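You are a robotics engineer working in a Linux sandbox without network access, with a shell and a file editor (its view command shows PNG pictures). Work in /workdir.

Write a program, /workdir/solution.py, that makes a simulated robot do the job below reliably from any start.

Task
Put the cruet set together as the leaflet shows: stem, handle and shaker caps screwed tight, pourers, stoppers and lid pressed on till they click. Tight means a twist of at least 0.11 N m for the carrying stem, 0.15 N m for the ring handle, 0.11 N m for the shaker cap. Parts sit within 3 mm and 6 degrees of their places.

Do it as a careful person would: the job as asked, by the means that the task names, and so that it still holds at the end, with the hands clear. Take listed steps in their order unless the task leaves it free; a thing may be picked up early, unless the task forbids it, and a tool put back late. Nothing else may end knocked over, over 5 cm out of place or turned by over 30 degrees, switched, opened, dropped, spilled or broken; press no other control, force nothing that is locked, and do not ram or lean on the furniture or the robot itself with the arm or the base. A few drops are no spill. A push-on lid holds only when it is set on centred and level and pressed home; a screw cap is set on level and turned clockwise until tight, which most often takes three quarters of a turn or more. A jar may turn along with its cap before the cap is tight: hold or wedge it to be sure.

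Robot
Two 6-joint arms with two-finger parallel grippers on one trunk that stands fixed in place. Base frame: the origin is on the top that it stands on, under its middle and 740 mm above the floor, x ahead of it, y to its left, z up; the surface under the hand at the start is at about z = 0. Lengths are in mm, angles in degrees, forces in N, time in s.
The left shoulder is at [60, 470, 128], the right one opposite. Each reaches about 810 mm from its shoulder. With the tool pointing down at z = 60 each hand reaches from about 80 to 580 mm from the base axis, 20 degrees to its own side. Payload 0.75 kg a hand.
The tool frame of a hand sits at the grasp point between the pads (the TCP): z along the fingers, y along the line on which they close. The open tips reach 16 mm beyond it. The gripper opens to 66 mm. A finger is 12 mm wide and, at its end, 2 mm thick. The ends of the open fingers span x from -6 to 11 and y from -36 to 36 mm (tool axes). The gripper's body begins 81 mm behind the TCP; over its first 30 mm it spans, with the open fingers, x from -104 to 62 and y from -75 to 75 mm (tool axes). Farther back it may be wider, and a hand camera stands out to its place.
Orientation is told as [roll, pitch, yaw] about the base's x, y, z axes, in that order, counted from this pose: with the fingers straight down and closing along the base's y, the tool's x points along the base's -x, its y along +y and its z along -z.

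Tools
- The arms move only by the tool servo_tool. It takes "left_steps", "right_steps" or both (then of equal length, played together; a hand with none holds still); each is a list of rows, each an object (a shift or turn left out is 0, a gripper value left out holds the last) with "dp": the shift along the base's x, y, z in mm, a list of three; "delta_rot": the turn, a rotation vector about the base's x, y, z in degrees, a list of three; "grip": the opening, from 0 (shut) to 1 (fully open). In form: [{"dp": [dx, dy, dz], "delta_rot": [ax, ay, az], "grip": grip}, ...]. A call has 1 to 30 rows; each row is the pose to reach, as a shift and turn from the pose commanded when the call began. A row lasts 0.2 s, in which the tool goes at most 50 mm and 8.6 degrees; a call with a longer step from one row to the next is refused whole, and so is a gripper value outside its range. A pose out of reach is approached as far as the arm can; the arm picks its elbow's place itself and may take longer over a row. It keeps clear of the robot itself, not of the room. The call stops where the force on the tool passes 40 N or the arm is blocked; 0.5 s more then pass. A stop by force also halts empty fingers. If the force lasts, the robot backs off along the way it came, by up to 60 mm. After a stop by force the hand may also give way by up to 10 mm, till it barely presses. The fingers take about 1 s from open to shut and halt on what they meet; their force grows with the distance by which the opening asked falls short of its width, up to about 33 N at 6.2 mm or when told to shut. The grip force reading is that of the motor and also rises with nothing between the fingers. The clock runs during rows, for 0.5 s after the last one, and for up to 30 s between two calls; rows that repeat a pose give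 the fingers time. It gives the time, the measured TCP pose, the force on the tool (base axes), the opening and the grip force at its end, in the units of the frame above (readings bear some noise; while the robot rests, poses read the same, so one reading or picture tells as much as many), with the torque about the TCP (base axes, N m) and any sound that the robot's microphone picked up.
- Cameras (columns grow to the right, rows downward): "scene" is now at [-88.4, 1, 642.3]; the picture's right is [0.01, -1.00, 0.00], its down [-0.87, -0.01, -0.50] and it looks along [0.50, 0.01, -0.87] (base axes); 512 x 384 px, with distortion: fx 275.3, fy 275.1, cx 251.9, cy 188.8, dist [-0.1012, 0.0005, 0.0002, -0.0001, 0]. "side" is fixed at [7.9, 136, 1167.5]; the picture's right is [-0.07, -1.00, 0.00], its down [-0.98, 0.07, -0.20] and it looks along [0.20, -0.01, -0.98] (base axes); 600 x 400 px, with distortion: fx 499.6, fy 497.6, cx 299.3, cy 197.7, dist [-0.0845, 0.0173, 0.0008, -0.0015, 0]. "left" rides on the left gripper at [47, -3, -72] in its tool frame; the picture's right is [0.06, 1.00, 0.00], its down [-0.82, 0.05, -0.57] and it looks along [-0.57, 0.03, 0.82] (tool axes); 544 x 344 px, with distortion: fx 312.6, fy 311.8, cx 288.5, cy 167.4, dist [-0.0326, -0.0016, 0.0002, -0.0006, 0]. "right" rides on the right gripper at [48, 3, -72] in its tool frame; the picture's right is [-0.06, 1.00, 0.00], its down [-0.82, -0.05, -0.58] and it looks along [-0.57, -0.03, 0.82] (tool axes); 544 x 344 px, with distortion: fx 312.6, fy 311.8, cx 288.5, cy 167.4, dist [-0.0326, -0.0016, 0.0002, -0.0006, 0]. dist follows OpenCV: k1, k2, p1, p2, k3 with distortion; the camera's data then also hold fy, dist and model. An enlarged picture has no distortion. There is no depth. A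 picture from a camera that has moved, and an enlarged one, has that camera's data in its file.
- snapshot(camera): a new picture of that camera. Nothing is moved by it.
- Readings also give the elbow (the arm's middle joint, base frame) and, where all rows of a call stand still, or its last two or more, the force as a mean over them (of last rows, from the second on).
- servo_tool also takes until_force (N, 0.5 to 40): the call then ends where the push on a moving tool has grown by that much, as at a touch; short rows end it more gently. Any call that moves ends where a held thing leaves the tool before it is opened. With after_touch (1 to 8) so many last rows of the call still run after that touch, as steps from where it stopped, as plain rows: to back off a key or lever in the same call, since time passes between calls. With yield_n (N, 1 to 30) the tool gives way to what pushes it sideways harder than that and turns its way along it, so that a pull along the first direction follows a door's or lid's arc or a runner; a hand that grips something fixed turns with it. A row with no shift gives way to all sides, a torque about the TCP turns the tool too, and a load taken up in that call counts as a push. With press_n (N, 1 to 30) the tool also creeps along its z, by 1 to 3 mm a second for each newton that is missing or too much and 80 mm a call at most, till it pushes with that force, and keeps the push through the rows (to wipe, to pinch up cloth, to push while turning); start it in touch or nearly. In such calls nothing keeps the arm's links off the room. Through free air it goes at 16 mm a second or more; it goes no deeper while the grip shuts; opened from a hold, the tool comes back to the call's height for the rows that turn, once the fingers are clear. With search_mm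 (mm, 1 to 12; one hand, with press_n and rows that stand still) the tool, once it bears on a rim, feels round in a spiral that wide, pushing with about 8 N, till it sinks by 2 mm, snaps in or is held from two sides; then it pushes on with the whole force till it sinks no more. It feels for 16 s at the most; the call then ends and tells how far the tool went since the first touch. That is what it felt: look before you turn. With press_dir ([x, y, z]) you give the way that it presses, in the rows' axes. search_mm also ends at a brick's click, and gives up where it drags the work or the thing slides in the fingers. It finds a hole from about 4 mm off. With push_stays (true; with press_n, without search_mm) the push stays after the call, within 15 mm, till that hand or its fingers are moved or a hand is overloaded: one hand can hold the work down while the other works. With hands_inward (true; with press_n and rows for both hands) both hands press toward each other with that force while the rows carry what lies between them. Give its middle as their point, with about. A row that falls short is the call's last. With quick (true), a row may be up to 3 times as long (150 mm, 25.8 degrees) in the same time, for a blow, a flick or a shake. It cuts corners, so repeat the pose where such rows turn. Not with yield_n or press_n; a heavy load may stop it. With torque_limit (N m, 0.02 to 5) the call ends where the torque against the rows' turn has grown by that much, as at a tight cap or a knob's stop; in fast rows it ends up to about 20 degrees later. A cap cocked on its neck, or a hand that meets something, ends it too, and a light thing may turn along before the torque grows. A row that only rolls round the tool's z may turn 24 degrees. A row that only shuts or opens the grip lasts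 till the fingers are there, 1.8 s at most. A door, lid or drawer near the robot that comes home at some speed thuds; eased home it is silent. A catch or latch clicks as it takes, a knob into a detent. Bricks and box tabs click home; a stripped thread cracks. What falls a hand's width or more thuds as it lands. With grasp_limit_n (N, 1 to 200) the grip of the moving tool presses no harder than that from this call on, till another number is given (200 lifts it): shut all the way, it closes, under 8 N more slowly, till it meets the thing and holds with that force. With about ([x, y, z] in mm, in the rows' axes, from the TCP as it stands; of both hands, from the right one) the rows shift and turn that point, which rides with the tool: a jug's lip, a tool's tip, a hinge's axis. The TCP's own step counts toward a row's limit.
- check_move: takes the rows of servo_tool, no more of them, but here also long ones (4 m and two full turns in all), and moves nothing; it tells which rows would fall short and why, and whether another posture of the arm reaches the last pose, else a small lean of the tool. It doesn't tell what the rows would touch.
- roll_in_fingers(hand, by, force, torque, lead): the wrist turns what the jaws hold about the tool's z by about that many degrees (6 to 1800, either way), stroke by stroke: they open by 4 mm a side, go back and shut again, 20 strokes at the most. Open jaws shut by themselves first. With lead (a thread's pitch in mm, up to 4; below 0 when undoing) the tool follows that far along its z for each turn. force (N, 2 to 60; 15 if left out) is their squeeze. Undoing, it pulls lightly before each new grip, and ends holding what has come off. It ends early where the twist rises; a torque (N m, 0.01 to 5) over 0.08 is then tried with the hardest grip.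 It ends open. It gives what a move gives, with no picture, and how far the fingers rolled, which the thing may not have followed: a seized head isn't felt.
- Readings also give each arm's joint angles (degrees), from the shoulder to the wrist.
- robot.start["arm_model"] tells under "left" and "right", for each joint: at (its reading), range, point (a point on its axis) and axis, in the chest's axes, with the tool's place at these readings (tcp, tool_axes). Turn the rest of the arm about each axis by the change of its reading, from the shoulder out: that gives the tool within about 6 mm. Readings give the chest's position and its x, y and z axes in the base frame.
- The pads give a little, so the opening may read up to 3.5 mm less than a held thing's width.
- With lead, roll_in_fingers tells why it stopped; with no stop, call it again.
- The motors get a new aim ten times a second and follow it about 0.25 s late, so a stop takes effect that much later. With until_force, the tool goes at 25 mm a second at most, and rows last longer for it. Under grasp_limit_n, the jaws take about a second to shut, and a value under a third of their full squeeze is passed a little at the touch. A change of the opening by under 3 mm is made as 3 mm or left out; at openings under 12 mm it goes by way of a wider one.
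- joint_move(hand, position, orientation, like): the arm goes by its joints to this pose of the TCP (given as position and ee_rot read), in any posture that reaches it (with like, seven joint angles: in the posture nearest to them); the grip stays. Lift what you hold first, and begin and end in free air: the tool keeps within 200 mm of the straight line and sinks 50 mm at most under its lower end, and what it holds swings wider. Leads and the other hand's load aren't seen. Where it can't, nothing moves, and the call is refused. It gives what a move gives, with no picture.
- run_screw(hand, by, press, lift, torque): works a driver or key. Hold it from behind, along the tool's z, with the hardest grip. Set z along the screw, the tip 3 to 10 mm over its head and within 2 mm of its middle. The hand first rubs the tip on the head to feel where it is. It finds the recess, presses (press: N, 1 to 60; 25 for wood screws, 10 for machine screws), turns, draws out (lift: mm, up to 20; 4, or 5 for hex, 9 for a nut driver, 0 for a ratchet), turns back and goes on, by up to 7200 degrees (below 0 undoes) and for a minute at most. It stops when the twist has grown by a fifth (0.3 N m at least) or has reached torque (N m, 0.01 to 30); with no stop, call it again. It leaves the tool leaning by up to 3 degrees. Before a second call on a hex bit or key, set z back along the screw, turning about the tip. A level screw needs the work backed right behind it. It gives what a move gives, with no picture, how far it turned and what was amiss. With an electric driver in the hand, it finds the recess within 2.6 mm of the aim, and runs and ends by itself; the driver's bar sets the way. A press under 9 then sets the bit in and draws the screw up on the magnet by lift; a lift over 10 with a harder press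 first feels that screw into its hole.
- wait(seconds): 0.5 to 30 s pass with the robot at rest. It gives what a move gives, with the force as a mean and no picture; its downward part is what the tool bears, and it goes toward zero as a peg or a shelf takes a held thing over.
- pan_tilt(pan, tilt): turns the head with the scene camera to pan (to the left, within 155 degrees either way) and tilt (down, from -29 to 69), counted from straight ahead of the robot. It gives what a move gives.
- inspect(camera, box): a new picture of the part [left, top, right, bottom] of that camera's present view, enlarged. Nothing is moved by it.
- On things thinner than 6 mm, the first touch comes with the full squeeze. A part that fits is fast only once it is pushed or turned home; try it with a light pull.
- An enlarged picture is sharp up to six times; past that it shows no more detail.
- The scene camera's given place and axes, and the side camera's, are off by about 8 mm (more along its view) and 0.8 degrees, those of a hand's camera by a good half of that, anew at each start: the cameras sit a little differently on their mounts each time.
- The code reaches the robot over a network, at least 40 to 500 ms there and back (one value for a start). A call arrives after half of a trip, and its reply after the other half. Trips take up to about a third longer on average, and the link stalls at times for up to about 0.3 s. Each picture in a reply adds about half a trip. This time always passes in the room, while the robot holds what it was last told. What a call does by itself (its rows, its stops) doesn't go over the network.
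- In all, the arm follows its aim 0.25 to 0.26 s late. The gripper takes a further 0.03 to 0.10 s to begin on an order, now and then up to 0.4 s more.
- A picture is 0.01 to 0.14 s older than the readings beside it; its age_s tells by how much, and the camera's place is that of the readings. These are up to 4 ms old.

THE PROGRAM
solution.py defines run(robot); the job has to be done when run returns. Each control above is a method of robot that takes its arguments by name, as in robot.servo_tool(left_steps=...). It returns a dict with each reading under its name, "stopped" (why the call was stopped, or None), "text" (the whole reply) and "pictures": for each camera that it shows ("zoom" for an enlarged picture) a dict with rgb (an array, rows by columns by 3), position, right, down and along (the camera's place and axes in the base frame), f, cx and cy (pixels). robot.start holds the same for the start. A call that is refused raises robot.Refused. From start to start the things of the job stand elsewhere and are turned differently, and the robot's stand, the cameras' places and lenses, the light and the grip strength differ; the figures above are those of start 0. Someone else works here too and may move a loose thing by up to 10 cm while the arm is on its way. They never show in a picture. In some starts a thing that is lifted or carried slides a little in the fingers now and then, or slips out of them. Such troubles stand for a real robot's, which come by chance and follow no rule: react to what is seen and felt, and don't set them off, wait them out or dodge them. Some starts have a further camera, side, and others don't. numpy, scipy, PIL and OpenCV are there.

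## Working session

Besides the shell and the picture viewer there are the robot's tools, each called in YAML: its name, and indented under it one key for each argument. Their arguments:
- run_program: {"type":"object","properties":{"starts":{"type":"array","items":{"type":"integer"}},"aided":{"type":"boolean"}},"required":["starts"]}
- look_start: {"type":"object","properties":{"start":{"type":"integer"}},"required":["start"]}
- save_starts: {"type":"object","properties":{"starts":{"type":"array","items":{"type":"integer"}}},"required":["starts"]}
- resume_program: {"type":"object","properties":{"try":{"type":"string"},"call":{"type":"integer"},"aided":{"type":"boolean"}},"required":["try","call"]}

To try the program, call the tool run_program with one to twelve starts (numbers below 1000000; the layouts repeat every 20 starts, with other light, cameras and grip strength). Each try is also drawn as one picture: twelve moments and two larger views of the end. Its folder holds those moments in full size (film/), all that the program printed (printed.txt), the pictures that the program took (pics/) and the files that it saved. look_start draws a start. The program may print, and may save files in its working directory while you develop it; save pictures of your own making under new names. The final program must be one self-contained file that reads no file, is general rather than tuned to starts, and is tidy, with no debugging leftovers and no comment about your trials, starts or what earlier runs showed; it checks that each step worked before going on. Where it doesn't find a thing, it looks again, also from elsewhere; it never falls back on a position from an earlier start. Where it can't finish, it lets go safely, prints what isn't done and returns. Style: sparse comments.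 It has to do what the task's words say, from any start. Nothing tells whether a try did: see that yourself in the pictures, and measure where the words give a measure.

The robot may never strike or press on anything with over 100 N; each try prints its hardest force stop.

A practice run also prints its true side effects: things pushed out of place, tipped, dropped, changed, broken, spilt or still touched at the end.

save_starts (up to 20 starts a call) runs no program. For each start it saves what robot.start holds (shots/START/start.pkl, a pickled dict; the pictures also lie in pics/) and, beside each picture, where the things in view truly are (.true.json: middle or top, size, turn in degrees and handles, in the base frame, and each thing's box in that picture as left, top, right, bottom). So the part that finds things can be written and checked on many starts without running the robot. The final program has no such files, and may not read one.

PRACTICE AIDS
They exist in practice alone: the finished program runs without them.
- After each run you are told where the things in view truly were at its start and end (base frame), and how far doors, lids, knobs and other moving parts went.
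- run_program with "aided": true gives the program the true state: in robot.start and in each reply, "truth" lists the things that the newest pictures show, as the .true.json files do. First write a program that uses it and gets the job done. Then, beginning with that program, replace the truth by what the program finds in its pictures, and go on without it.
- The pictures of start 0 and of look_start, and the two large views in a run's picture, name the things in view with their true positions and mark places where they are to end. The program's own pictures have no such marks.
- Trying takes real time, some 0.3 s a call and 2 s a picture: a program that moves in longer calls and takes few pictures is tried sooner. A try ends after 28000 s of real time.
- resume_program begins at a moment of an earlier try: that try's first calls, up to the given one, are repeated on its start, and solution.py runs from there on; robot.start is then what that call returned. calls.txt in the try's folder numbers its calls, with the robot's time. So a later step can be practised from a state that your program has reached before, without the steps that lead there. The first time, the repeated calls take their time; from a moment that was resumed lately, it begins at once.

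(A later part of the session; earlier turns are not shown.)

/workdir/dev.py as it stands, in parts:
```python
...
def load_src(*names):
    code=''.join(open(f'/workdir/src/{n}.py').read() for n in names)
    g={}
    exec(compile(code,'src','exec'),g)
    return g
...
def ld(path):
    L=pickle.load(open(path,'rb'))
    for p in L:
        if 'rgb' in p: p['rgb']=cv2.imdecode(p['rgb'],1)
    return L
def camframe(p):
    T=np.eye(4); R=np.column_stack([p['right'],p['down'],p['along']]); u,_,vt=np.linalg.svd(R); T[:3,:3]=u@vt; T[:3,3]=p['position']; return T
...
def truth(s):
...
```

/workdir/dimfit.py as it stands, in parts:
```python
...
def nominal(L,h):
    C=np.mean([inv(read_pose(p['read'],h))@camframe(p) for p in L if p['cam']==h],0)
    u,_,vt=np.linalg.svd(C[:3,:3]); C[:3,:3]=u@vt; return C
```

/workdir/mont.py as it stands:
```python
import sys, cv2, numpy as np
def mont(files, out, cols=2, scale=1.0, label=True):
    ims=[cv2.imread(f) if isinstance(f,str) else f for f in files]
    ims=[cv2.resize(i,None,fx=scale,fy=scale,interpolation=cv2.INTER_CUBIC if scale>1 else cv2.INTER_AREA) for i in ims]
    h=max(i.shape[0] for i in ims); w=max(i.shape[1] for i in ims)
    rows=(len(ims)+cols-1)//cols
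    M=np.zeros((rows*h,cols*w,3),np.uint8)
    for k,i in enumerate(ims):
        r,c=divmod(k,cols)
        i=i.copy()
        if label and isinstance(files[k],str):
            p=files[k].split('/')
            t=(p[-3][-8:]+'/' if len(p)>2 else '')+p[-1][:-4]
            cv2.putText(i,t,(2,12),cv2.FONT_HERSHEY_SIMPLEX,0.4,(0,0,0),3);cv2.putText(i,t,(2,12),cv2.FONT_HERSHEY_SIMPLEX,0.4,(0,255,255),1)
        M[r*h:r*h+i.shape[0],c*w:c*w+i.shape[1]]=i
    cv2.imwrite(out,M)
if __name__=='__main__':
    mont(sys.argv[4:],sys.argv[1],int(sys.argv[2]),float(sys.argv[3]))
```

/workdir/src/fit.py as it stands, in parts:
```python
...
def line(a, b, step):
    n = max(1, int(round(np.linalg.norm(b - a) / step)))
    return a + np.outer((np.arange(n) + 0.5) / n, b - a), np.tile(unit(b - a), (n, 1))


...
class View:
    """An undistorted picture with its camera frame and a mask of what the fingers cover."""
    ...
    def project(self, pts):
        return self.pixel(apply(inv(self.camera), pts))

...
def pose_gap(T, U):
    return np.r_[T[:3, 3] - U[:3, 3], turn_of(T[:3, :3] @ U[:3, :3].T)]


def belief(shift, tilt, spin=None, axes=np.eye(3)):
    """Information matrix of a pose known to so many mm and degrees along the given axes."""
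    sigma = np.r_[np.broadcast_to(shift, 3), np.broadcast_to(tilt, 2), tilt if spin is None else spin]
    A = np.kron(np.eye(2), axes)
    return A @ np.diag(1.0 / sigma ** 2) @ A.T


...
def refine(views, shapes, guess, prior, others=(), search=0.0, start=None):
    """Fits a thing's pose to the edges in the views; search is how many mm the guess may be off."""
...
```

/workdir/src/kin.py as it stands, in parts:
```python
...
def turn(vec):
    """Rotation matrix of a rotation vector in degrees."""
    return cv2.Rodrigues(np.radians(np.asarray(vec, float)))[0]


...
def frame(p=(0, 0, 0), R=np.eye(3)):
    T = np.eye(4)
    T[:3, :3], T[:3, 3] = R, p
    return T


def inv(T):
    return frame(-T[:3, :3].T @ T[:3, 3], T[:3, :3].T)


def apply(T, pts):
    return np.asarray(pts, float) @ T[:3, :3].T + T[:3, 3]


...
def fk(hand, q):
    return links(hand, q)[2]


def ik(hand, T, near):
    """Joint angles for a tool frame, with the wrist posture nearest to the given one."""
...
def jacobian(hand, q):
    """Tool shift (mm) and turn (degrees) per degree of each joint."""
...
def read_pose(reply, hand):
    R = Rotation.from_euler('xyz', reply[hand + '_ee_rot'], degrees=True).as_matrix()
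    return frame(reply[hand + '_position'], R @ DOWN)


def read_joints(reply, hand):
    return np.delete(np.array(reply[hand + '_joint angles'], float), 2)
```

```bash
cd /workdir && cat tmp/f4.py tmp/f5.py tmp/f2.py; cat dimfit.py; cat tmp/f7.py; ls runs/006_start0 runs/006_start0/pics shots/0 shots/0/pics; cat runs/006_start0/calls.txt | head -30
```

```text
from dimfit import *
out=pickle.load(open('tmp/he.pkl','rb'))
def grav(h,q):
    e,w,T=links(h,q); J=jacobian(h,q)
    def U(q):
        e,w,T=links(h,q); return (1.2*e[2]+0.7*w[2]+0.5*(0.6*w[2]+0.4*T[2,3]))*9.81/1000
    return np.array([(U(q+d)-U(q))/np.radians(0.01) for d in np.eye(6)*0.01])
for mode in ('off','off+g','off+g+mount'):
  print(mode)
  for (s,h),(B,C,M,rec) in out.items():
    qs=[q+np.linalg.solve(jacobian(h,q).T@np.diag([1,1,1,9,9,9])@jacobian(h,q)+np.eye(6),jacobian(h,q).T@np.diag([1,1,1,9,9,9])@pose_gap(c@inv(C),fk(h,q))) for q,c,_,_,_ in rec]; gs=[grav(h,q) for q in qs]
    def res(x,raw=False):
        Bx=step_pose(B,np.r_[x[6:8],0,0,0,x[8]]); Mx=step_pose(M,x[15:21]) if 'mount' in mode else M
        r=[]
        for q,g,(_,c,P,H,_) in zip(qs,gs,rec):
            cam=fk(h,q+x[:6]-(x[9:15]*g if 'g' in mode else 0))@Mx
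            if raw: r.append(pose_gap(Bx@inv(P)@c@inv(Mx),cam@inv(Mx))); continue
            gap=pose_gap(c@inv(cam)@Bx,P)
            cov=np.linalg.inv(H+1e-6*np.eye(6))+np.diag([.25,.25,.25,.02,.02,.02])
            r.append(np.linalg.solve(np.linalg.cholesky(cov),gap))
        if raw: return np.array(r)
        return np.r_[np.concatenate(r),x[:6]/3,x[6:9]/0.4,x[9:15]/1,x[15:18]/3,x[18:21]/0.5]
    x=optimize.least_squares(res,np.zeros(21),loss='soft_l1').x
    r=res(x,True)
    print(s,h,'off',x[:6],'k',x[9:15][[1,2,4]],'mnt',x[15:],'rms',np.sqrt((r**2).mean(0)))
from dimfit import *
out=pickle.load(open('tmp/he.pkl','rb'))
def grav(h,q):
    def U(q):
        e,w,T=links(h,q); return (1.2*e[2]+0.7*w[2]+0.5*(0.6*w[2]+0.4*T[2,3]))*9.81/1000
    return np.array([(U(q+d)-U(q))/np.radians(0.01) for d in np.eye(6)*0.01])
def qof(h,q,T):
    J=jacobian(h,q); W=np.diag([1,1,1,9,9,9]); return q+np.linalg.solve(J.T@W@J+np.eye(6),J.T@W@pose_gap(T,fk(h,q)))
res_=[]
for (s,h),(B,C,M,rec) in out.items():
    qs=[qof(h,q,c@inv(C)) for q,c,_,_,_ in rec]; gs=[grav(h,q) for q in qs]
    def res(x):
        Bx=step_pose(B,np.r_[x[6:8],0,0,0,x[8]]); Mx=step_pose(M,x[15:21]); r=[]
        for q,g,(_,c,P,H,_) in zip(qs,gs,rec):
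            cam=fk(h,q+x[:6]-x[9:15]*g)@Mx
            cov=np.linalg.inv(H+1e-6*np.eye(6))+np.diag([.25,.25,.25,.02,.02,.02])
            r.append(np.linalg.solve(np.linalg.cholesky(cov),pose_gap(c@inv(cam)@Bx,P)))
        return np.r_[np.concatenate(r),x[:6]/3,x[6:9]/0.4,x[9:15]/0.1,x[15:18]/0.3,x[18:21]/0.3]
    x=optimize.least_squares(res,np.zeros(21),loss='soft_l1').x
    print(s,h,x)
    L=ld(f'runs/005_start{s}/log.pkl'); tr=truth(s)
    for p in L:
        if p['cam']!=h or p['tag'] in('blockview','fingers'): continue
        q=qof(h,read_joints(p['read'],h),camframe(p)@inv(C))
        tool=fk(h,q+x[:6]-x[9:15]*grav(h,q))
        name=p['tag'].replace(' full','')
        t=[t for t in tr if t['name']==name and t['centre'][1]*SIDE[h]>50][0]
        if 'full' not in p['tag']: res_.append(dict(s=s,h=h,name=name,p=p,cam=tool@step_pose(M,x[15:21]),t=t))
pickle.dump(res_,open('tmp/parts.pkl','wb'))
from dimfit import *
from scipy.spatial import ConvexHull
def cover(v,T,w):
    for s in (-1,1):
        pts=np.array([(x*sx,s*(w/2+t),z) for x,t,z in ((5.1,0,16),(5.1,1.5,16),(17,3.5,-45),(17,28,-45),(22,4,-55),(22,60,-55),(17,45,-32)) for sx in (-1,1)])
        uv=v.project(apply(T,pts))
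        cv2.fillConvexPoly(v.covered,cv2.convexHull(np.clip(uv,-5000,5000).astype(np.int32)),1)
    v.covered=cv2.dilate(v.covered,np.ones((7,7),np.uint8))
def make(p,ctx=None):
    H=p['H']
    lines=[lambda st:circle(p['ro'],H,st,(p['xo'],p['yo'])),lambda st:circle(p['rv'],H,st,(p['xv'],p['yv'])),lambda st:circle(p['rp'],H,st,(p['xp'],p['yp'])),
           lambda st:rectangle(p['hs'],p['hs'],H,st,(p['xs'],p['ys'])),lambda st:rectangle(p['hs'],p['hs'],H,st,(p['xq'],p['yq']))]
    return [Slab(p['hx'],p['hy'],p['c'],0,H,lines),Lathe([(p['rs'],H,0),(p['rs'],p['zs'],1)],at=(p['xt'],p['yt']))]
par=dict(H=36,ro=29,rv=26,rp=18,xo=-63,yo=36,xv=63,yv=36,xp=0,yp=-33,hs=18.5,xs=-65,ys=-33,xq=65,yq=-33,hx=105,hy=75,c=8,rs=3,zs=46,xt=0,yt=36)
if __name__=='__main__':
    obs=[]
    for s in (0,1,2):
        L=ld(f'runs/005_start{s}/log.pkl')
        b=[t for t in truth(s) if t['name']=='cruet block'][0]; B=frame([*b['centre'][:2],0],turn(b['yaw']*Z))
        for p in L:
            if p['tag'] not in('block','blockview'): continue
            v=View(p,camframe(p))
            if p['cam'] in SIDE:
                m=(cv2.GaussianBlur(p['rgb'].max(2),(0,0),1)<70).astype(np.uint8); m=cv2.morphologyEx(m,cv2.MORPH_OPEN,np.ones((15,15))); v.covered=cv2.dilate(m,np.ones((9,9)))
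            prior=belief(20,3)
            f=refine([v],make(par),B,prior,search=30)
            f=refine([v],make(par),B,prior,start=f.pose)
            print(s,p['cam'],'%.2f'%f.share,f.count,pose_gap(f.pose,B))
            if f.share>0.3 and f.count>120: obs.append(dict(views=[(v,None)],T=f.pose,guess=B,prior=prior,s=s,p=p))
    par=dimfit(make,par,obs[::2],[k for k in par if k not in('c','hx')],iters=6)
    mont([draw(o['views'][0][0],[(make(par),o['T'],(0,0,255))]) for o in obs[::2][:6]],'tmp/a.png',2,1.0)
from dev import *
G=load_src('kin','fit'); globals().update(G)
from scipy.spatial import cKDTree
def dimfit(make, par, obs, free, iters=6, verbose=True, sig=2.0):
    """obs: list of dict(views=[(view,ctx)], T, guess, prior). make(par,ctx)->shapes"""
    par=dict(par); p0=np.array([par[k] for k in free],float)
    for it in range(iters):
        reach=[8,6,4,3,3,3,3,3,3,3][it]
        A=np.eye(len(free))/sig**2; b=-(np.array([par[k] for k in free])-p0)/sig**2
        store=[]; shares=[]
        for o in obs:
            T=o['T']; Jp=[];Jd=[];M=[];W=[]
            for v,ctx in o['views']:
                sh=make(par,ctx); P,uv,n=v.edges(sh,T,o.get('others',()),spacing=3)
                if len(P)<5: continue
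                off,tr=v.match(uv,n,reach)
                cols=[]
                for k in free:
                    q=dict(par); q[k]+=0.1
                    P2,uv2,n2=v.edges(make(q,ctx),T,spacing=1.0)
                    P1,uv1,n1=(store_dense if k!=free[0] else v.edges(sh,T,spacing=1.0)); store_dense=(P1,uv1,n1)
                    def dist(Pd,ud,nd):
                        d,i=cKDTree(Pd).query(P); s=np.sign((nd[i]*n).sum(1))
                        return s*((ud[i]-uv)*nd[i]).sum(1)*(d<1.5)
                    cols.append((dist(P2,uv2,n2)-dist(P1,uv1,n1))/0.1)
                Jd.append(np.array(cols).T); Jp.append((pixel_rates(v,T,P)*n[...,None]).sum(1)); M.append(off); W.append(tr/(1+(off/(0.3*reach))**2)**2*0.3)
                shares.append(np.mean(tr*np.exp(-0.5*(off/1.2)**2)))
            Jp,Jd,M,W=map(np.concatenate,(Jp,Jd,M,W))
            Hpp=Jp.T@(Jp*W[:,None])+o['prior']; Hpd=Jp.T@(Jd*W[:,None]); gp=Jp.T@(W*M)-o['prior']@pose_gap(T,o['guess'])
            K=np.linalg.solve(Hpp,Hpd)
            A+=Jd.T@(Jd*W[:,None])-Hpd.T@K; b+=Jd.T@(W*M)-K.T@gp
            store.append((Hpp,Hpd,gp))
        d=np.linalg.solve(A,b)
        for k,x in zip(free,d): par[k]+=x
        for o,(Hpp,Hpd,gp) in zip(obs,store): o['T']=step_pose(o['T'],np.linalg.solve(Hpp,gp-Hpd@d))
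    sd=np.sqrt(np.diag(np.linalg.inv(A)))
    if verbose: print('share %.2f'%np.mean(shares),' '.join(f'{k}={par[k]:.2f}({s:.2f})' for k,s in zip(free,sd)))
    return par
class Wires:
    def __init__(s,segs): s.segs=segs
    def inside(s,p,m): return np.zeros(p.shape[:-1],bool)
    def contour(s,eye,step): return join([line(np.array(a,float),np.array(b,float),step) for a,b in s.segs])
def nominal(L,h):
    C=np.mean([inv(read_pose(p['read'],h))@camframe(p) for p in L if p['cam']==h],0)
    u,_,vt=np.linalg.svd(C[:3,:3]); C[:3,:3]=u@vt; return C
from dimfit import *
R=pickle.load(open('tmp/parts.pkl','rb'))
def cruet(H):
    return lambda p,c=None:[Lathe([(p['r']-1.5,0,0),(p['r'],1.5,0),(p['r'],p['z1'],0),(p['r2'],p['z1']+7,0),(p['r3'],(p['z1']+p['z4'])/2+2,0),(p['r4'],p['z4']-7,0),(p['n'],p['z4'],0),(p['n'],H-1,0),(p['n']-1,H,1)],rings=[(p['ri'],H),(p['r']+.1,p['l1']),(p['r']+.1,p['l2'])])]
def shaker(p,c=None): return [Slab(p['h'],p['h'],2,0,p['zb']),Lathe([(p['n'],p['zb'],1),(p['n'],p['zn'],0),(p['nt'],62,1)],rings=[(p['ri'],62)])]
M={
'oil cruet':(cruet(105),dict(r=27.3,z1=62,r2=26,r3=20,r4=14,z4=93,n=12,ri=8,l1=37,l2=56)),
'vinegar cruet':(cruet(92),dict(r=24.3,z1=50,r2=23,r3=18,r4=13,z4=80,n=11,ri=8,l1=26,l2=45)),
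'shaker':(shaker,dict(h=17,zb=50,n=12,zn=60,nt=11,ri=9)),
'toothpick pot':(lambda p,c=None:[Lathe([(p['r0'],0,0),(p['r'],70,1)],rings=[(p['ri'],70)])],dict(r0=16,r=16,ri=13)),
'carrying stem':(lambda p,c=None:[Lathe([(p['rc'],0,0),(p['rc'],p['z1'],0),(p['r'],p['z2'],0),(p['r'],p['z3']-1.5,1),(p['r']-1.5,p['z3'],1),(p['rs'],p['z3'],0),(p['rs'],130,0)])],dict(rc=11,z1=14,z2=18,r=8,z3=120,rs=2.5)),
'pourer':(lambda p,c=None:[Lathe([(p['rc']-1.5,0,0),(p['rc'],2,0),(p['rc'],p['z1'],0),(p['r'],p['z1'],1),(p['r'],p['z2'],1),(p['rs'],p['z2'],1),(p['rs'],36,0),(p['rs']-1,37,1)])],dict(rc=6.5,z1=11,z2=24,r=13.5,rs=4)),
'stopper':(lambda p,c=None:[Lathe([(p['r'],0,1),(p['r'],p['z1'],0),(p['rt'],22,1)])],dict(r=8,z1=19,rt=6)),
'shaker cap':(lambda p,c=None:[Lathe([(p['r'],0,0),(p['r'],p['z1'],0),(p['rt'],p['H'],1)])],dict(r=15.5,z1=12,rt=14,H=14.5)),
'toothpick lid':(lambda p,c=None:[Lathe([(p['rp'],0,0),(p['rp'],p['z1'],0),(p['r'],p['z1'],1),(p['r'],p['z2'],0),(p['rt'],19,1)])],dict(rp=13,z1=8,r=17,z2=17.5,rt=15.5)),
'ring handle':(lambda p,c=None:[Lathe([(p['r'],0,0),(p['r'],p['z1'],0),(p['rn'],p['z1']+2,0),(p['rn'],p['z1']+4,0)]),Hoop(p['R'],p['t'],p['zc'])],dict(r=9,z1=12,rn=5,R=19,t=4,zc=37)),
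}
ims=[]
for name,(make,par) in M.items():
    obs=[]
    for r in R:
        if not r['name'].endswith(name): continue
        t=r['t']; v=View(r['p'],r['cam']); c=np.array(t['centre']); H=t['size'][2]
        if t['tilt']>5:
            cands=[frame(c,turn(a*Z)@turn(90*Y))@frame(-H/2*Z) for a in range(0,360,15)]; prior=belief(3,8,8)
        else:
            cands=[frame(c-H/2*Z,turn(t['yaw']*Z))]; prior=belief(2,0.3,1)
        fs=[(refine([v],make(par),T,prior,search=6),T) for T in cands]
        f,T=max(fs,key=lambda a:a[0].share)
        if t['tilt']>5: print('  lying',t['yaw'],np.degrees(np.arctan2(f.pose[1,2],f.pose[0,2])).round(),f.pose[2,2].round(2),round(f.share,2))
        obs.append(dict(views=[(v,None)],T=f.pose,guess=T,prior=prior))
    print(name,len(obs),end=' ')
    par=dimfit(make,par,obs,list(par),iters=8)
    print('     dz',np.array([pose_gap(o['T'],o['guess'])[2] for o in obs]))
    for o in obs[-1:]+(obs[:1] if name in('shaker','pourer') else []): ims.append(draw(o['views'][0][0],[(make(par),o['T'],(255,0,255))])[::-1,::-1][:,100:444].copy())
mont(ims,'tmp/a.png',4,1.1)
runs/006_start0:
calls.txt
film
film.png
log.pkl
pics
printed.txt
solution.py

runs/006_start0/pics:
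000_left.json
000_left.png
000_right.json
000_right.png
000_scene.json
000_scene.png
000_side.json
000_side.png
007_zoom.json
007_zoom.png
010_zoom.json
010_zoom.png
012_zoom.json
012_zoom.png
019_zoom.json
019_zoom.png
022_zoom.json
022_zoom.png
026_zoom.json
026_zoom.png
029_zoom.json
029_zoom.png
033_zoom.json
033_zoom.png
036_zoom.json
036_zoom.png
040_zoom.json
040_zoom.png
043_zoom.json
043_zoom.png
047_zoom.json
047_zoom.png
050_zoom.json
050_zoom.png
054_zoom.json
054_zoom.png
057_zoom.json
057_zoom.png

shots/0:
pics
start.pkl

shots/0/pics:
000_left.json
000_left.png
000_left.true.json
000_right.json
000_right.png
000_right.true.json
000_scene.json
000_scene.png
000_scene.true.json
000_side.json
000_side.png
000_side.true.json
1 1.6 s servo_tool
2 4.4 s servo_tool
3 7.0 s servo_tool
4 9.0 s servo_tool
5 11.0 s servo_tool
6 11.1 s inspect
7 14.5 s servo_tool
8 14.6 s inspect
9 18.1 s servo_tool
10 18.1 s inspect
11 23.2 s servo_tool
12 26.2 s servo_tool
13 27.4 s servo_tool
14 29.0 s servo_tool
15 29.1 s inspect
16 30.3 s servo_tool
17 31.9 s servo_tool
18 32.0 s inspect
19 33.2 s servo_tool
20 34.8 s servo_tool
21 34.9 s inspect
22 36.2 s servo_tool
23 37.8 s servo_tool
24 37.9 s inspect
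25 39.1 s servo_tool
26 40.7 s servo_tool
27 40.8 s inspect
28 42.0 s servo_tool
29 43.6 s servo_tool
30 43.7 s inspect
```

View /workdir/start0/pics/000_scene.png

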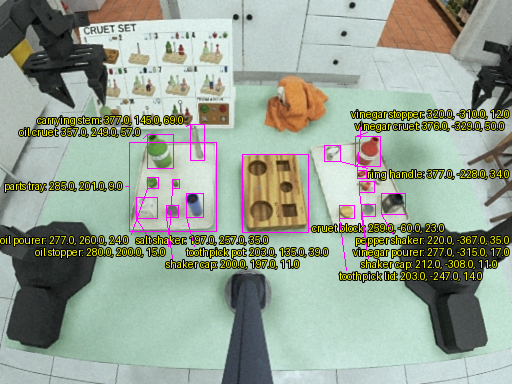

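```bash
cd /workdir && python3 mont.py tmp/a.png 3 1.0 runs/006_start0/pics/007_zoom.png runs/006_start0/pics/010_zoom.png runs/006_start0/pics/012_zoom.png runs/006_start0/pics/019_zoom.png runs/006_start0/pics/022_zoom.png runs/006_start0/pics/000_scene.png; cat > tmp/g1.py <<'E'
from dimfit import *
globals().update(load_src('kin','fit','model'))
L=ld('runs/006_start0/log.pkl')
b=[t for t in truth(0) if t['name']=='cruet block'][0]; B=frame([*b['centre'][:2],0],turn(b['yaw']*Z))
h='right'
prev=None
for p in L:
    if not p['tag'].startswith('bl'): print(p['tag'],p['read']['right_position'],p['read']['right_ee_rot']); continue
    v=View(p,camframe(p))
    m=(cv2.GaussianBlur(p['rgb'].max(2),(0,0),1)<70).astype(np.uint8); m=cv2.morphologyEx(m,cv2.MORPH_OPEN,np.ones((15,15))); v.covered=cv2.dilate(m,np.ones((9,9)))
    prior=belief(20,3)
    g=refine([v],BLOCK,B,prior,search=30); g=refine([v],BLOCK,B,prior,start=g.pose); g=refine([v],BLOCK,B,prior,start=g.pose)
    C=nominal(L,h)
    true=B@inv(g.pose)@v.camera@inv(C); read=v.camera@inv(C)
    q=read_joints(p['read'],h)
    e=pose_gap(true,read)
    if prev is not None and p['tag'].endswith('-1'):
        J=jacobian(h,q)
        print(p['tag'],'%.2f'%g.share,'err diff',e-prev[0],'joint',np.linalg.solve(J,e-prev[0]),'read dq',q-prev[1])
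    prev=(e,q)
E
python3 - < tmp/g1.py
```

```text
yz [204.3, -20.2, 274.7] [-41.8, -60.6, 118.4]
xz [203.3, -21.0, 269.4] [71.3, -12.4, 19.8]
yz2 [207.0, -21.3, 274.7] [125.4, 67.8, 44.3]
bl 0 -1 0.88 err diff [-0.05 -0.   -0.23  0.02 -0.02 -0.04] joint [ 0.   -0.01  0.05  0.01 -0.07  0.04] read dq [-0.7  0.  -0.2  0.1  0.  -0.1]
bl 1 -1 0.86 err diff [ 1.83 -0.82 -0.15  0.26  0.53  0.27] joint [-0.53  0.05 -0.03  0.26  0.   -0.91] read dq [ 0.1 -1.6 -0.4  0.  -0.1  0.1]
bl 2 -1 0.88 err diff [-0.02 -0.16 -0.98  0.12 -0.1   0.  ] joint [ 0.01 -0.09  0.27 -0.03 -0.33  0.01] read dq [ 0.   0.2 -0.7  0.2 -0.1  0. ]
bl 3 -1 0.87 err diff [ 0.02 -0.2   0.27 -0.03  0.07 -0.  ] joint [-0.04 -0.   -0.03  0.03  0.1  -0.05] read dq [ 0.   0.   0.  -0.4 -0.3 -0.4]
bl 4 -1 0.87 err diff [ 0.41 -0.44  0.1   0.08  0.08  0.04] joint [-0.13 -0.06  0.05  0.04 -0.02 -0.19] read dq [ 0.   0.1 -0.8  0.1 -0.6  0. ]
bl 5 -1 0.86 err diff [-0.06 -0.23  0.02  0.08  0.03  0.08] joint [-0.02 -0.08  0.09  0.02 -0.06 -0.11] read dq [ 0.1  0.   0.   0.   0.1 -0.7]
```

View /workdir/tmp/a.png

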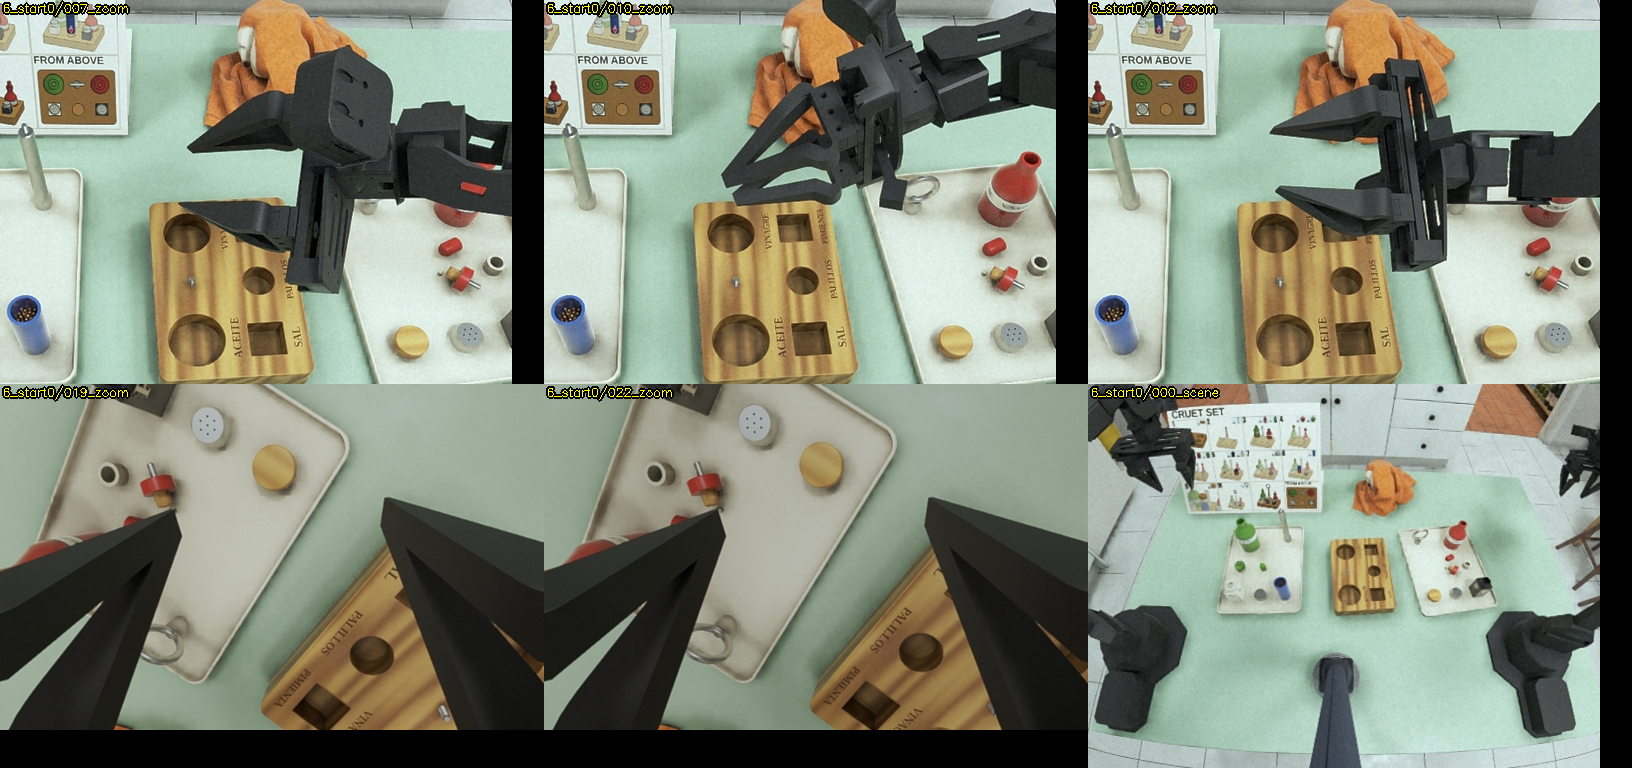

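```bash
cd /workdir && python3 - < tmp/f5.py; cat > tmp/g2.py <<'E'
from dimfit import *
globals().update(load_src('kin','fit','model'))
L=ld('runs/006_start0/log.pkl')
b=[t for t in truth(0) if t['name']=='cruet block'][0]; B=frame([*b['centre'][:2],0],turn(b['yaw']*Z))
h='right'
off=np.array(eval(open('tmp/off0.txt').read())) if os.path.exists('tmp/off0.txt') else np.zeros(6)
ims=[]
for p in L[:3]:
    v=View(p,camframe(p)); g=refine([v],BLOCK,B,belief(20,1),search=30)
    v.camera=B@inv(g.pose)@v.camera
    q=ik(h,read_pose(p['read'],h),read_joints(p['read'],h)); T=fk(h,q+off); w=p['read']['right_width']/2
    im=cv2.resize(np.clip(p['rgb'][...,::-1].astype(float)/255,0,1)**0.6*255,None,fx=1.6,fy=1.6).astype(np.uint8)
    def seg(a,b,c): 
        u=(v.project(apply(T,[a,b]))+.5)*1.6; cv2.line(im,tuple(u[0].astype(int)),tuple(u[1].astype(int)),c,1,cv2.LINE_AA)
    def box(lo,hi,c):
        import itertools
        for i in range(3):
            for s in itertools.product((0,1),repeat=2):
                a=list(lo);bb=list(lo); bb[i]=hi[i]
                for k,ss in zip([j for j in range(3) if j!=i],s):
                    if ss: a[k]=bb[k]=hi[k]
                seg(a,bb,c)
    box((-32,-53,-100),(32,53,-68),(0,0,255)); box((35,-12,-90),(62,12,-58),(255,0,0)); box((-104,-25,-125),(-30,25,-60),(0,255,255)); box((-25,-30,-200),(25,30,-100),(255,0,255))
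    prof=[(16.4,-1.5,8.5,1.7),(-10,-11,13.5,14),(-45,-24,22,28),(-68,-30,30,28)]
    for s in (-1,1):
        rings=[[(x0,s*w,z),(x1,s*w,z),(x1,s*(w+t),z),(x0,s*(w+t),z)] for z,x0,x1,t in prof]
        for r0,r1 in zip(rings,rings[1:]):
            for k in range(4): seg(r0[k],r1[k],(0,255,0)); seg(r1[k],r1[k-1],(0,255,0))
    ims.append(im[:520,230:])
mont(ims,'tmp/a.png',3,1.0)
E
```

```text
0 left [-0.63 -0.8   0.61  2.18 -0.67  1.03  0.06 -0.32  0.45 -0.    0.04 -0.02  0.01  0.01  0.    0.28  0.04 -0.01  0.26  0.15 -0.08]
0 right [-0.97  0.26  0.08  0.57  1.18 -2.27 -0.12 -0.17 -0.32  0.   -0.03  0.02  0.    0.02  0.   -0.01  0.01 -0.09 -0.1   0.02 -0.03]
1 left [ 0.63  0.68 -0.69 -1.87  0.95  2.91  0.06 -0.09 -0.14  0.   -0.01 -0.02  0.    0.   -0.   -0.04  0.14  0.02  0.21 -0.16 -0.12]
1 right [ 0.82  0.35  0.52 -0.9  -1.55 -2.88  0.12  0.16  0.35 -0.    0.01 -0.01 -0.    0.01 -0.    0.07  0.09 -0.01  0.1  -0.05 -0.1 ]
2 left [ 0.13  0.11 -0.01 -0.18  0.18  3.74  0.08 -0.12 -0.17  0.    0.   -0.03  0.    0.    0.    0.08  0.01  0.05  0.25 -0.07 -0.04]
2 right [-0.35 -0.02  0.16  0.88  0.23 -0.87  0.07  0.16 -0.26 -0.    0.01 -0.01  0.    0.01 -0.    0.03 -0.02  0.01 -0.13 -0.03  0.01]
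```

```bash
cd /workdir && echo "[-0.97,0.26,0.08,0.57,1.18,-2.27]" > tmp/off0.txt && python3 - < tmp/g2.py && echo ok
```

```text
ok
```

View /workdir/tmp/a.png

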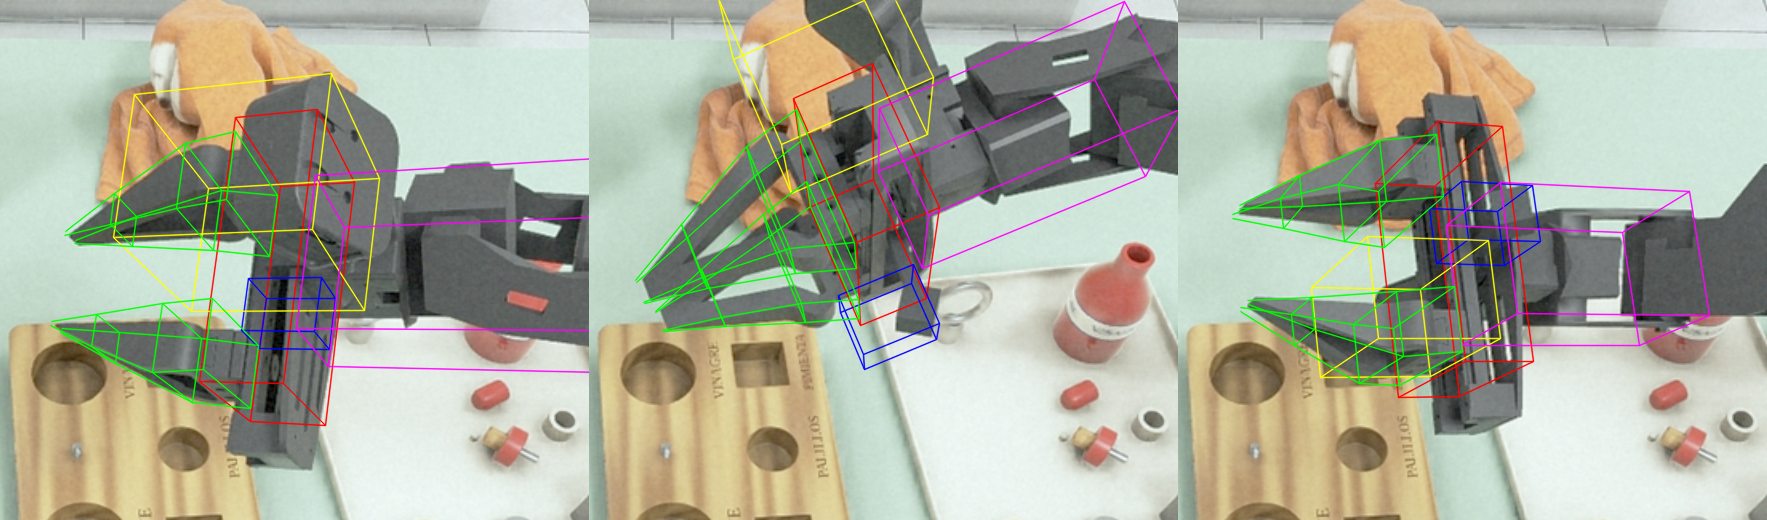

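```bash
cd /workdir && cat exp/e2.py; python3 - <<'E'
import pickle,numpy as np
s=pickle.load(open('shots/0/start.pkl','rb'))
print(s.keys()); p=s['pictures']['left']; print({k:v for k,v in p.items() if k!='rgb'})
L=pickle.load(open('runs/005_start0/log.pkl','rb'))
import cv2
for p in L[:6]+L[-2:]: print(p['cam'],p['tag'],np.round(p['box'],1) if p['box'] is not None else None,cv2.imdecode(p['rgb'],1).shape,p['f'],p['cx'],p['cy'])
import json
for t in json.load(open('shots/0/pics/000_scene.true.json'))['things']: print({k:v for k,v in t.items() if k!='box'})
E
```

```text
def run(robot):
    g=Rig(robot)
    tr=robot.start['truth']
    tr=tr['things'] if isinstance(tr,dict) else tr
    if isinstance(tr[0],list): tr=tr[0]
    th=[t for t in tr if 'size' in t]
    B=[t for t in th if t['name']=='cruet block'][0]; c=np.array(B['centre'])
    g.to('left',frame([250,420,260],DOWN)); g.to('right',frame([250,-480,260],DOWN))
    g.pic('scene',[0,0,512,384],'full')
    g.zoom_at('scene',c,260,'block')
    for h in SIDE:
        mine=[t for t in th if t['centre'][1]*SIDE[h]>c[1]*SIDE[h]+100 and 'tray' not in t['name']]
        g.zoom_at('scene',np.mean([t['centre'] for t in mine],0),330,'tray')
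    for h in SIDE:
        mine=[t for t in th if t['centre'][1]*SIDE[h]>c[1]*SIDE[h]+100 and 'tray' not in t['name']]
        for t in mine:
            big=t['size'][2]>80
            p=np.array(t['centre'])
            T=g.aim(h,p,260 if big else 240,58 if big else 48,-25*SIDE[h])
            g.to(h,frame([*g.cmd[h][:2,3],210],g.cmd[h][:3,:3])); g.to(h,frame([*T[:2,3],210],T[:3,:3])); g.to(h,T)
            g.pic(h,None,t['name']+' full')
            g.zoom_at(h,p,max(t['size'])+55,t['name'])
        g.to(h,frame([*g.cmd[h][:2,3],230],g.cmd[h][:3,:3]))
        for d,al,az,off in ((300,35,0,(0,0)),(300,35,-50,(0,0)),(300,35,-100,(0,0)),(300,35,40,(0,0)),(300,15,-50,(0,0)),(300,55,-50,(0,0)),(200,35,-50,(0,0)),(400,35,-50,(0,0)),(300,35,-50,(60,0)),(300,35,-50,(-60,0)),(300,35,-50,(0,60)),(300,35,-50,(0,-60)),(300,35,-50,(0,0))):
            T=g.aim(h,c+[*off,10],d,al,az*SIDE[h])
            g.to(h,frame([*T[:2,3],max(T[2,3],200)],T[:3,:3])); g.to(h,T)
            g.pic(h,[0,0,544,344],'blockview')
        g.to(h,frame([250,430*SIDE[h],260],DOWN))
        for w in (1,0.6,0.3,0):
            g.to(h,g.cmd[h],grip=w,hold=5); g.pic(h,[130,70,450,272],'fingers')
        g.to(h,g.cmd[h],grip=1,hold=5)
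    g.save()
dict_keys(['stopped', 'text', 't', 'left_position', 'left_ee_rot', 'left_contact_force', 'left_torque', 'left_width', 'left_grip_force', 'left_joint angles', 'left_elbow', 'right_position', 'right_ee_rot', 'right_contact_force', 'right_torque', 'right_width', 'right_grip_force', 'right_joint angles', 'right_elbow', 'chest position', 'chest axes', 'head pan, tilt', 'pictures', 'arm_model'])
{'position': array([271.8, 328.7, 347.5]), 'right': array([-0.0625,  0.998 ,  0.0071]), 'down': array([0.8244, 0.0476, 0.5641]), 'along': array([ 0.5626,  0.0412, -0.8257]), 'f': 312.6, 'cx': 288.5, 'cy': 167.4, 'fy': 311.8, 'dist': array([-0.0326, -0.0016,  0.0002, -0.0006,  0.    ]), 'model': 'radial', 'age_s': 0.029}
scene full [  0   0 512 384] (384, 512, 3) 209.5 247.7 187.3
scene block [210.2 141.2 344.7 242. ] (384, 512, 3) 1032.3 158.0 181.1
scene tray [ 88.8 119.8 260.3 248.5] (384, 512, 3) 783.7 487.0 206.1
scene tray [283.  121.1 451.6 247.5] (384, 512, 3) 769.4 -87.3 205.7
left oil cruet full None (344, 544, 3) 312.6 288.5 167.4
left oil cruet [138.5  67.3 438.7 257.2] (346, 544, 3) 559.9 271.4 182.2
right fingers [130  70 450 272] (346, 544, 3) 524.8 268.9 166.5
right fingers [130  70 450 272] (346, 544, 3) 524.8 268.9 166.5
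{'name': 'cruet block', 'centre': [259.0, -60.0, 23.0], 'size': [210.0, 150.0, 46.0], 'yaw': 4.0, 'tilt': 0, 'foot_top_z': [0.0, 46.0]}
{'name': 'oil cruet', 'centre': [357.0, 249.0, 57.0], 'size': [55.0, 55.0, 105.0], 'yaw': -87.0, 'tilt': 0, 'foot_top_z': [4.0, 109.0]}
{'name': 'vinegar cruet', 'centre': [376.0, -329.0, 50.0], 'size': [49.0, 49.0, 92.0], 'yaw': -82.0, 'tilt': 0, 'foot_top_z': [4.0, 96.0]}
{'name': 'salt shaker', 'centre': [197.0, 257.0, 35.0], 'size': [34.0, 34.0, 62.0], 'yaw': -87.0, 'tilt': 0, 'foot_top_z': [4.0, 66.0]}
{'name': 'pepper shaker', 'centre': [220.0, -367.0, 35.0], 'size': [34.0, 34.0, 62.0], 'yaw': -82.0, 'tilt': 0, 'foot_top_z': [4.0, 66.0]}
{'name': 'toothpick pot', 'centre': [203.0, 135.0, 39.0], 'size': [33.0, 33.0, 70.0], 'yaw': -87.0, 'tilt': 0, 'foot_top_z': [4.0, 74.0]}
{'name': 'carrying stem', 'centre': [377.0, 145.0, 69.0], 'size': [22.0, 22.0, 130.0], 'yaw': -87.0, 'tilt': 0, 'foot_top_z': [4.0, 134.0]}
{'name': 'ring handle', 'centre': [377.0, -228.0, 34.0], 'size': [46.0, 18.0, 60.0], 'yaw': -82.0, 'tilt': 0, 'foot_top_z': [4.0, 64.0]}
{'name': 'oil pourer', 'centre': [277.0, 260.0, 24.0], 'size': [27.0, 27.0, 37.0], 'yaw': -87.0, 'tilt': 0, 'foot_top_z': [5.0, 42.0]}
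{'name': 'oil stopper', 'centre': [280.0, 200.0, 15.0], 'size': [16.0, 16.0, 22.0], 'yaw': -87.0, 'tilt': 0, 'foot_top_z': [4.0, 26.0]}
{'name': 'vinegar pourer', 'centre': [277.0, -315.0, 17.0], 'size': [27.0, 27.0, 37.0], 'yaw': -122.0, 'tilt': 92, 'foot_top_z': [3.0, 31.0]}
{'name': 'vinegar stopper', 'centre': [320.0, -310.0, 12.0], 'size': [16.0, 16.0, 22.0], 'yaw': 105.0, 'tilt': 90, 'foot_top_z': [4.0, 20.0]}
{'name': 'shaker cap', 'centre': [200.0, 197.0, 11.0], 'size': [31.0, 31.0, 14.0], 'yaw': -87.0, 'tilt': 0, 'foot_top_z': [4.0, 19.0]}
{'name': 'shaker cap', 'centre': [212.0, -308.0, 11.0], 'size': [31.0, 31.0, 14.0], 'yaw': -82.0, 'tilt': 0, 'foot_top_z': [4.0, 19.0]}
{'name': 'toothpick lid', 'centre': [203.0, -247.0, 14.0], 'size': [34.0, 34.0, 19.0], 'yaw': -82.0, 'tilt': 0, 'foot_top_z': [4.0, 23.0]}
{'name': 'parts tray', 'centre': [285.0, 201.0, 9.0], 'size': [210.0, 270.0, 17.0], 'yaw': -87.0, 'tilt': 0, 'foot_top_z': [0.0, 17.0]}
```

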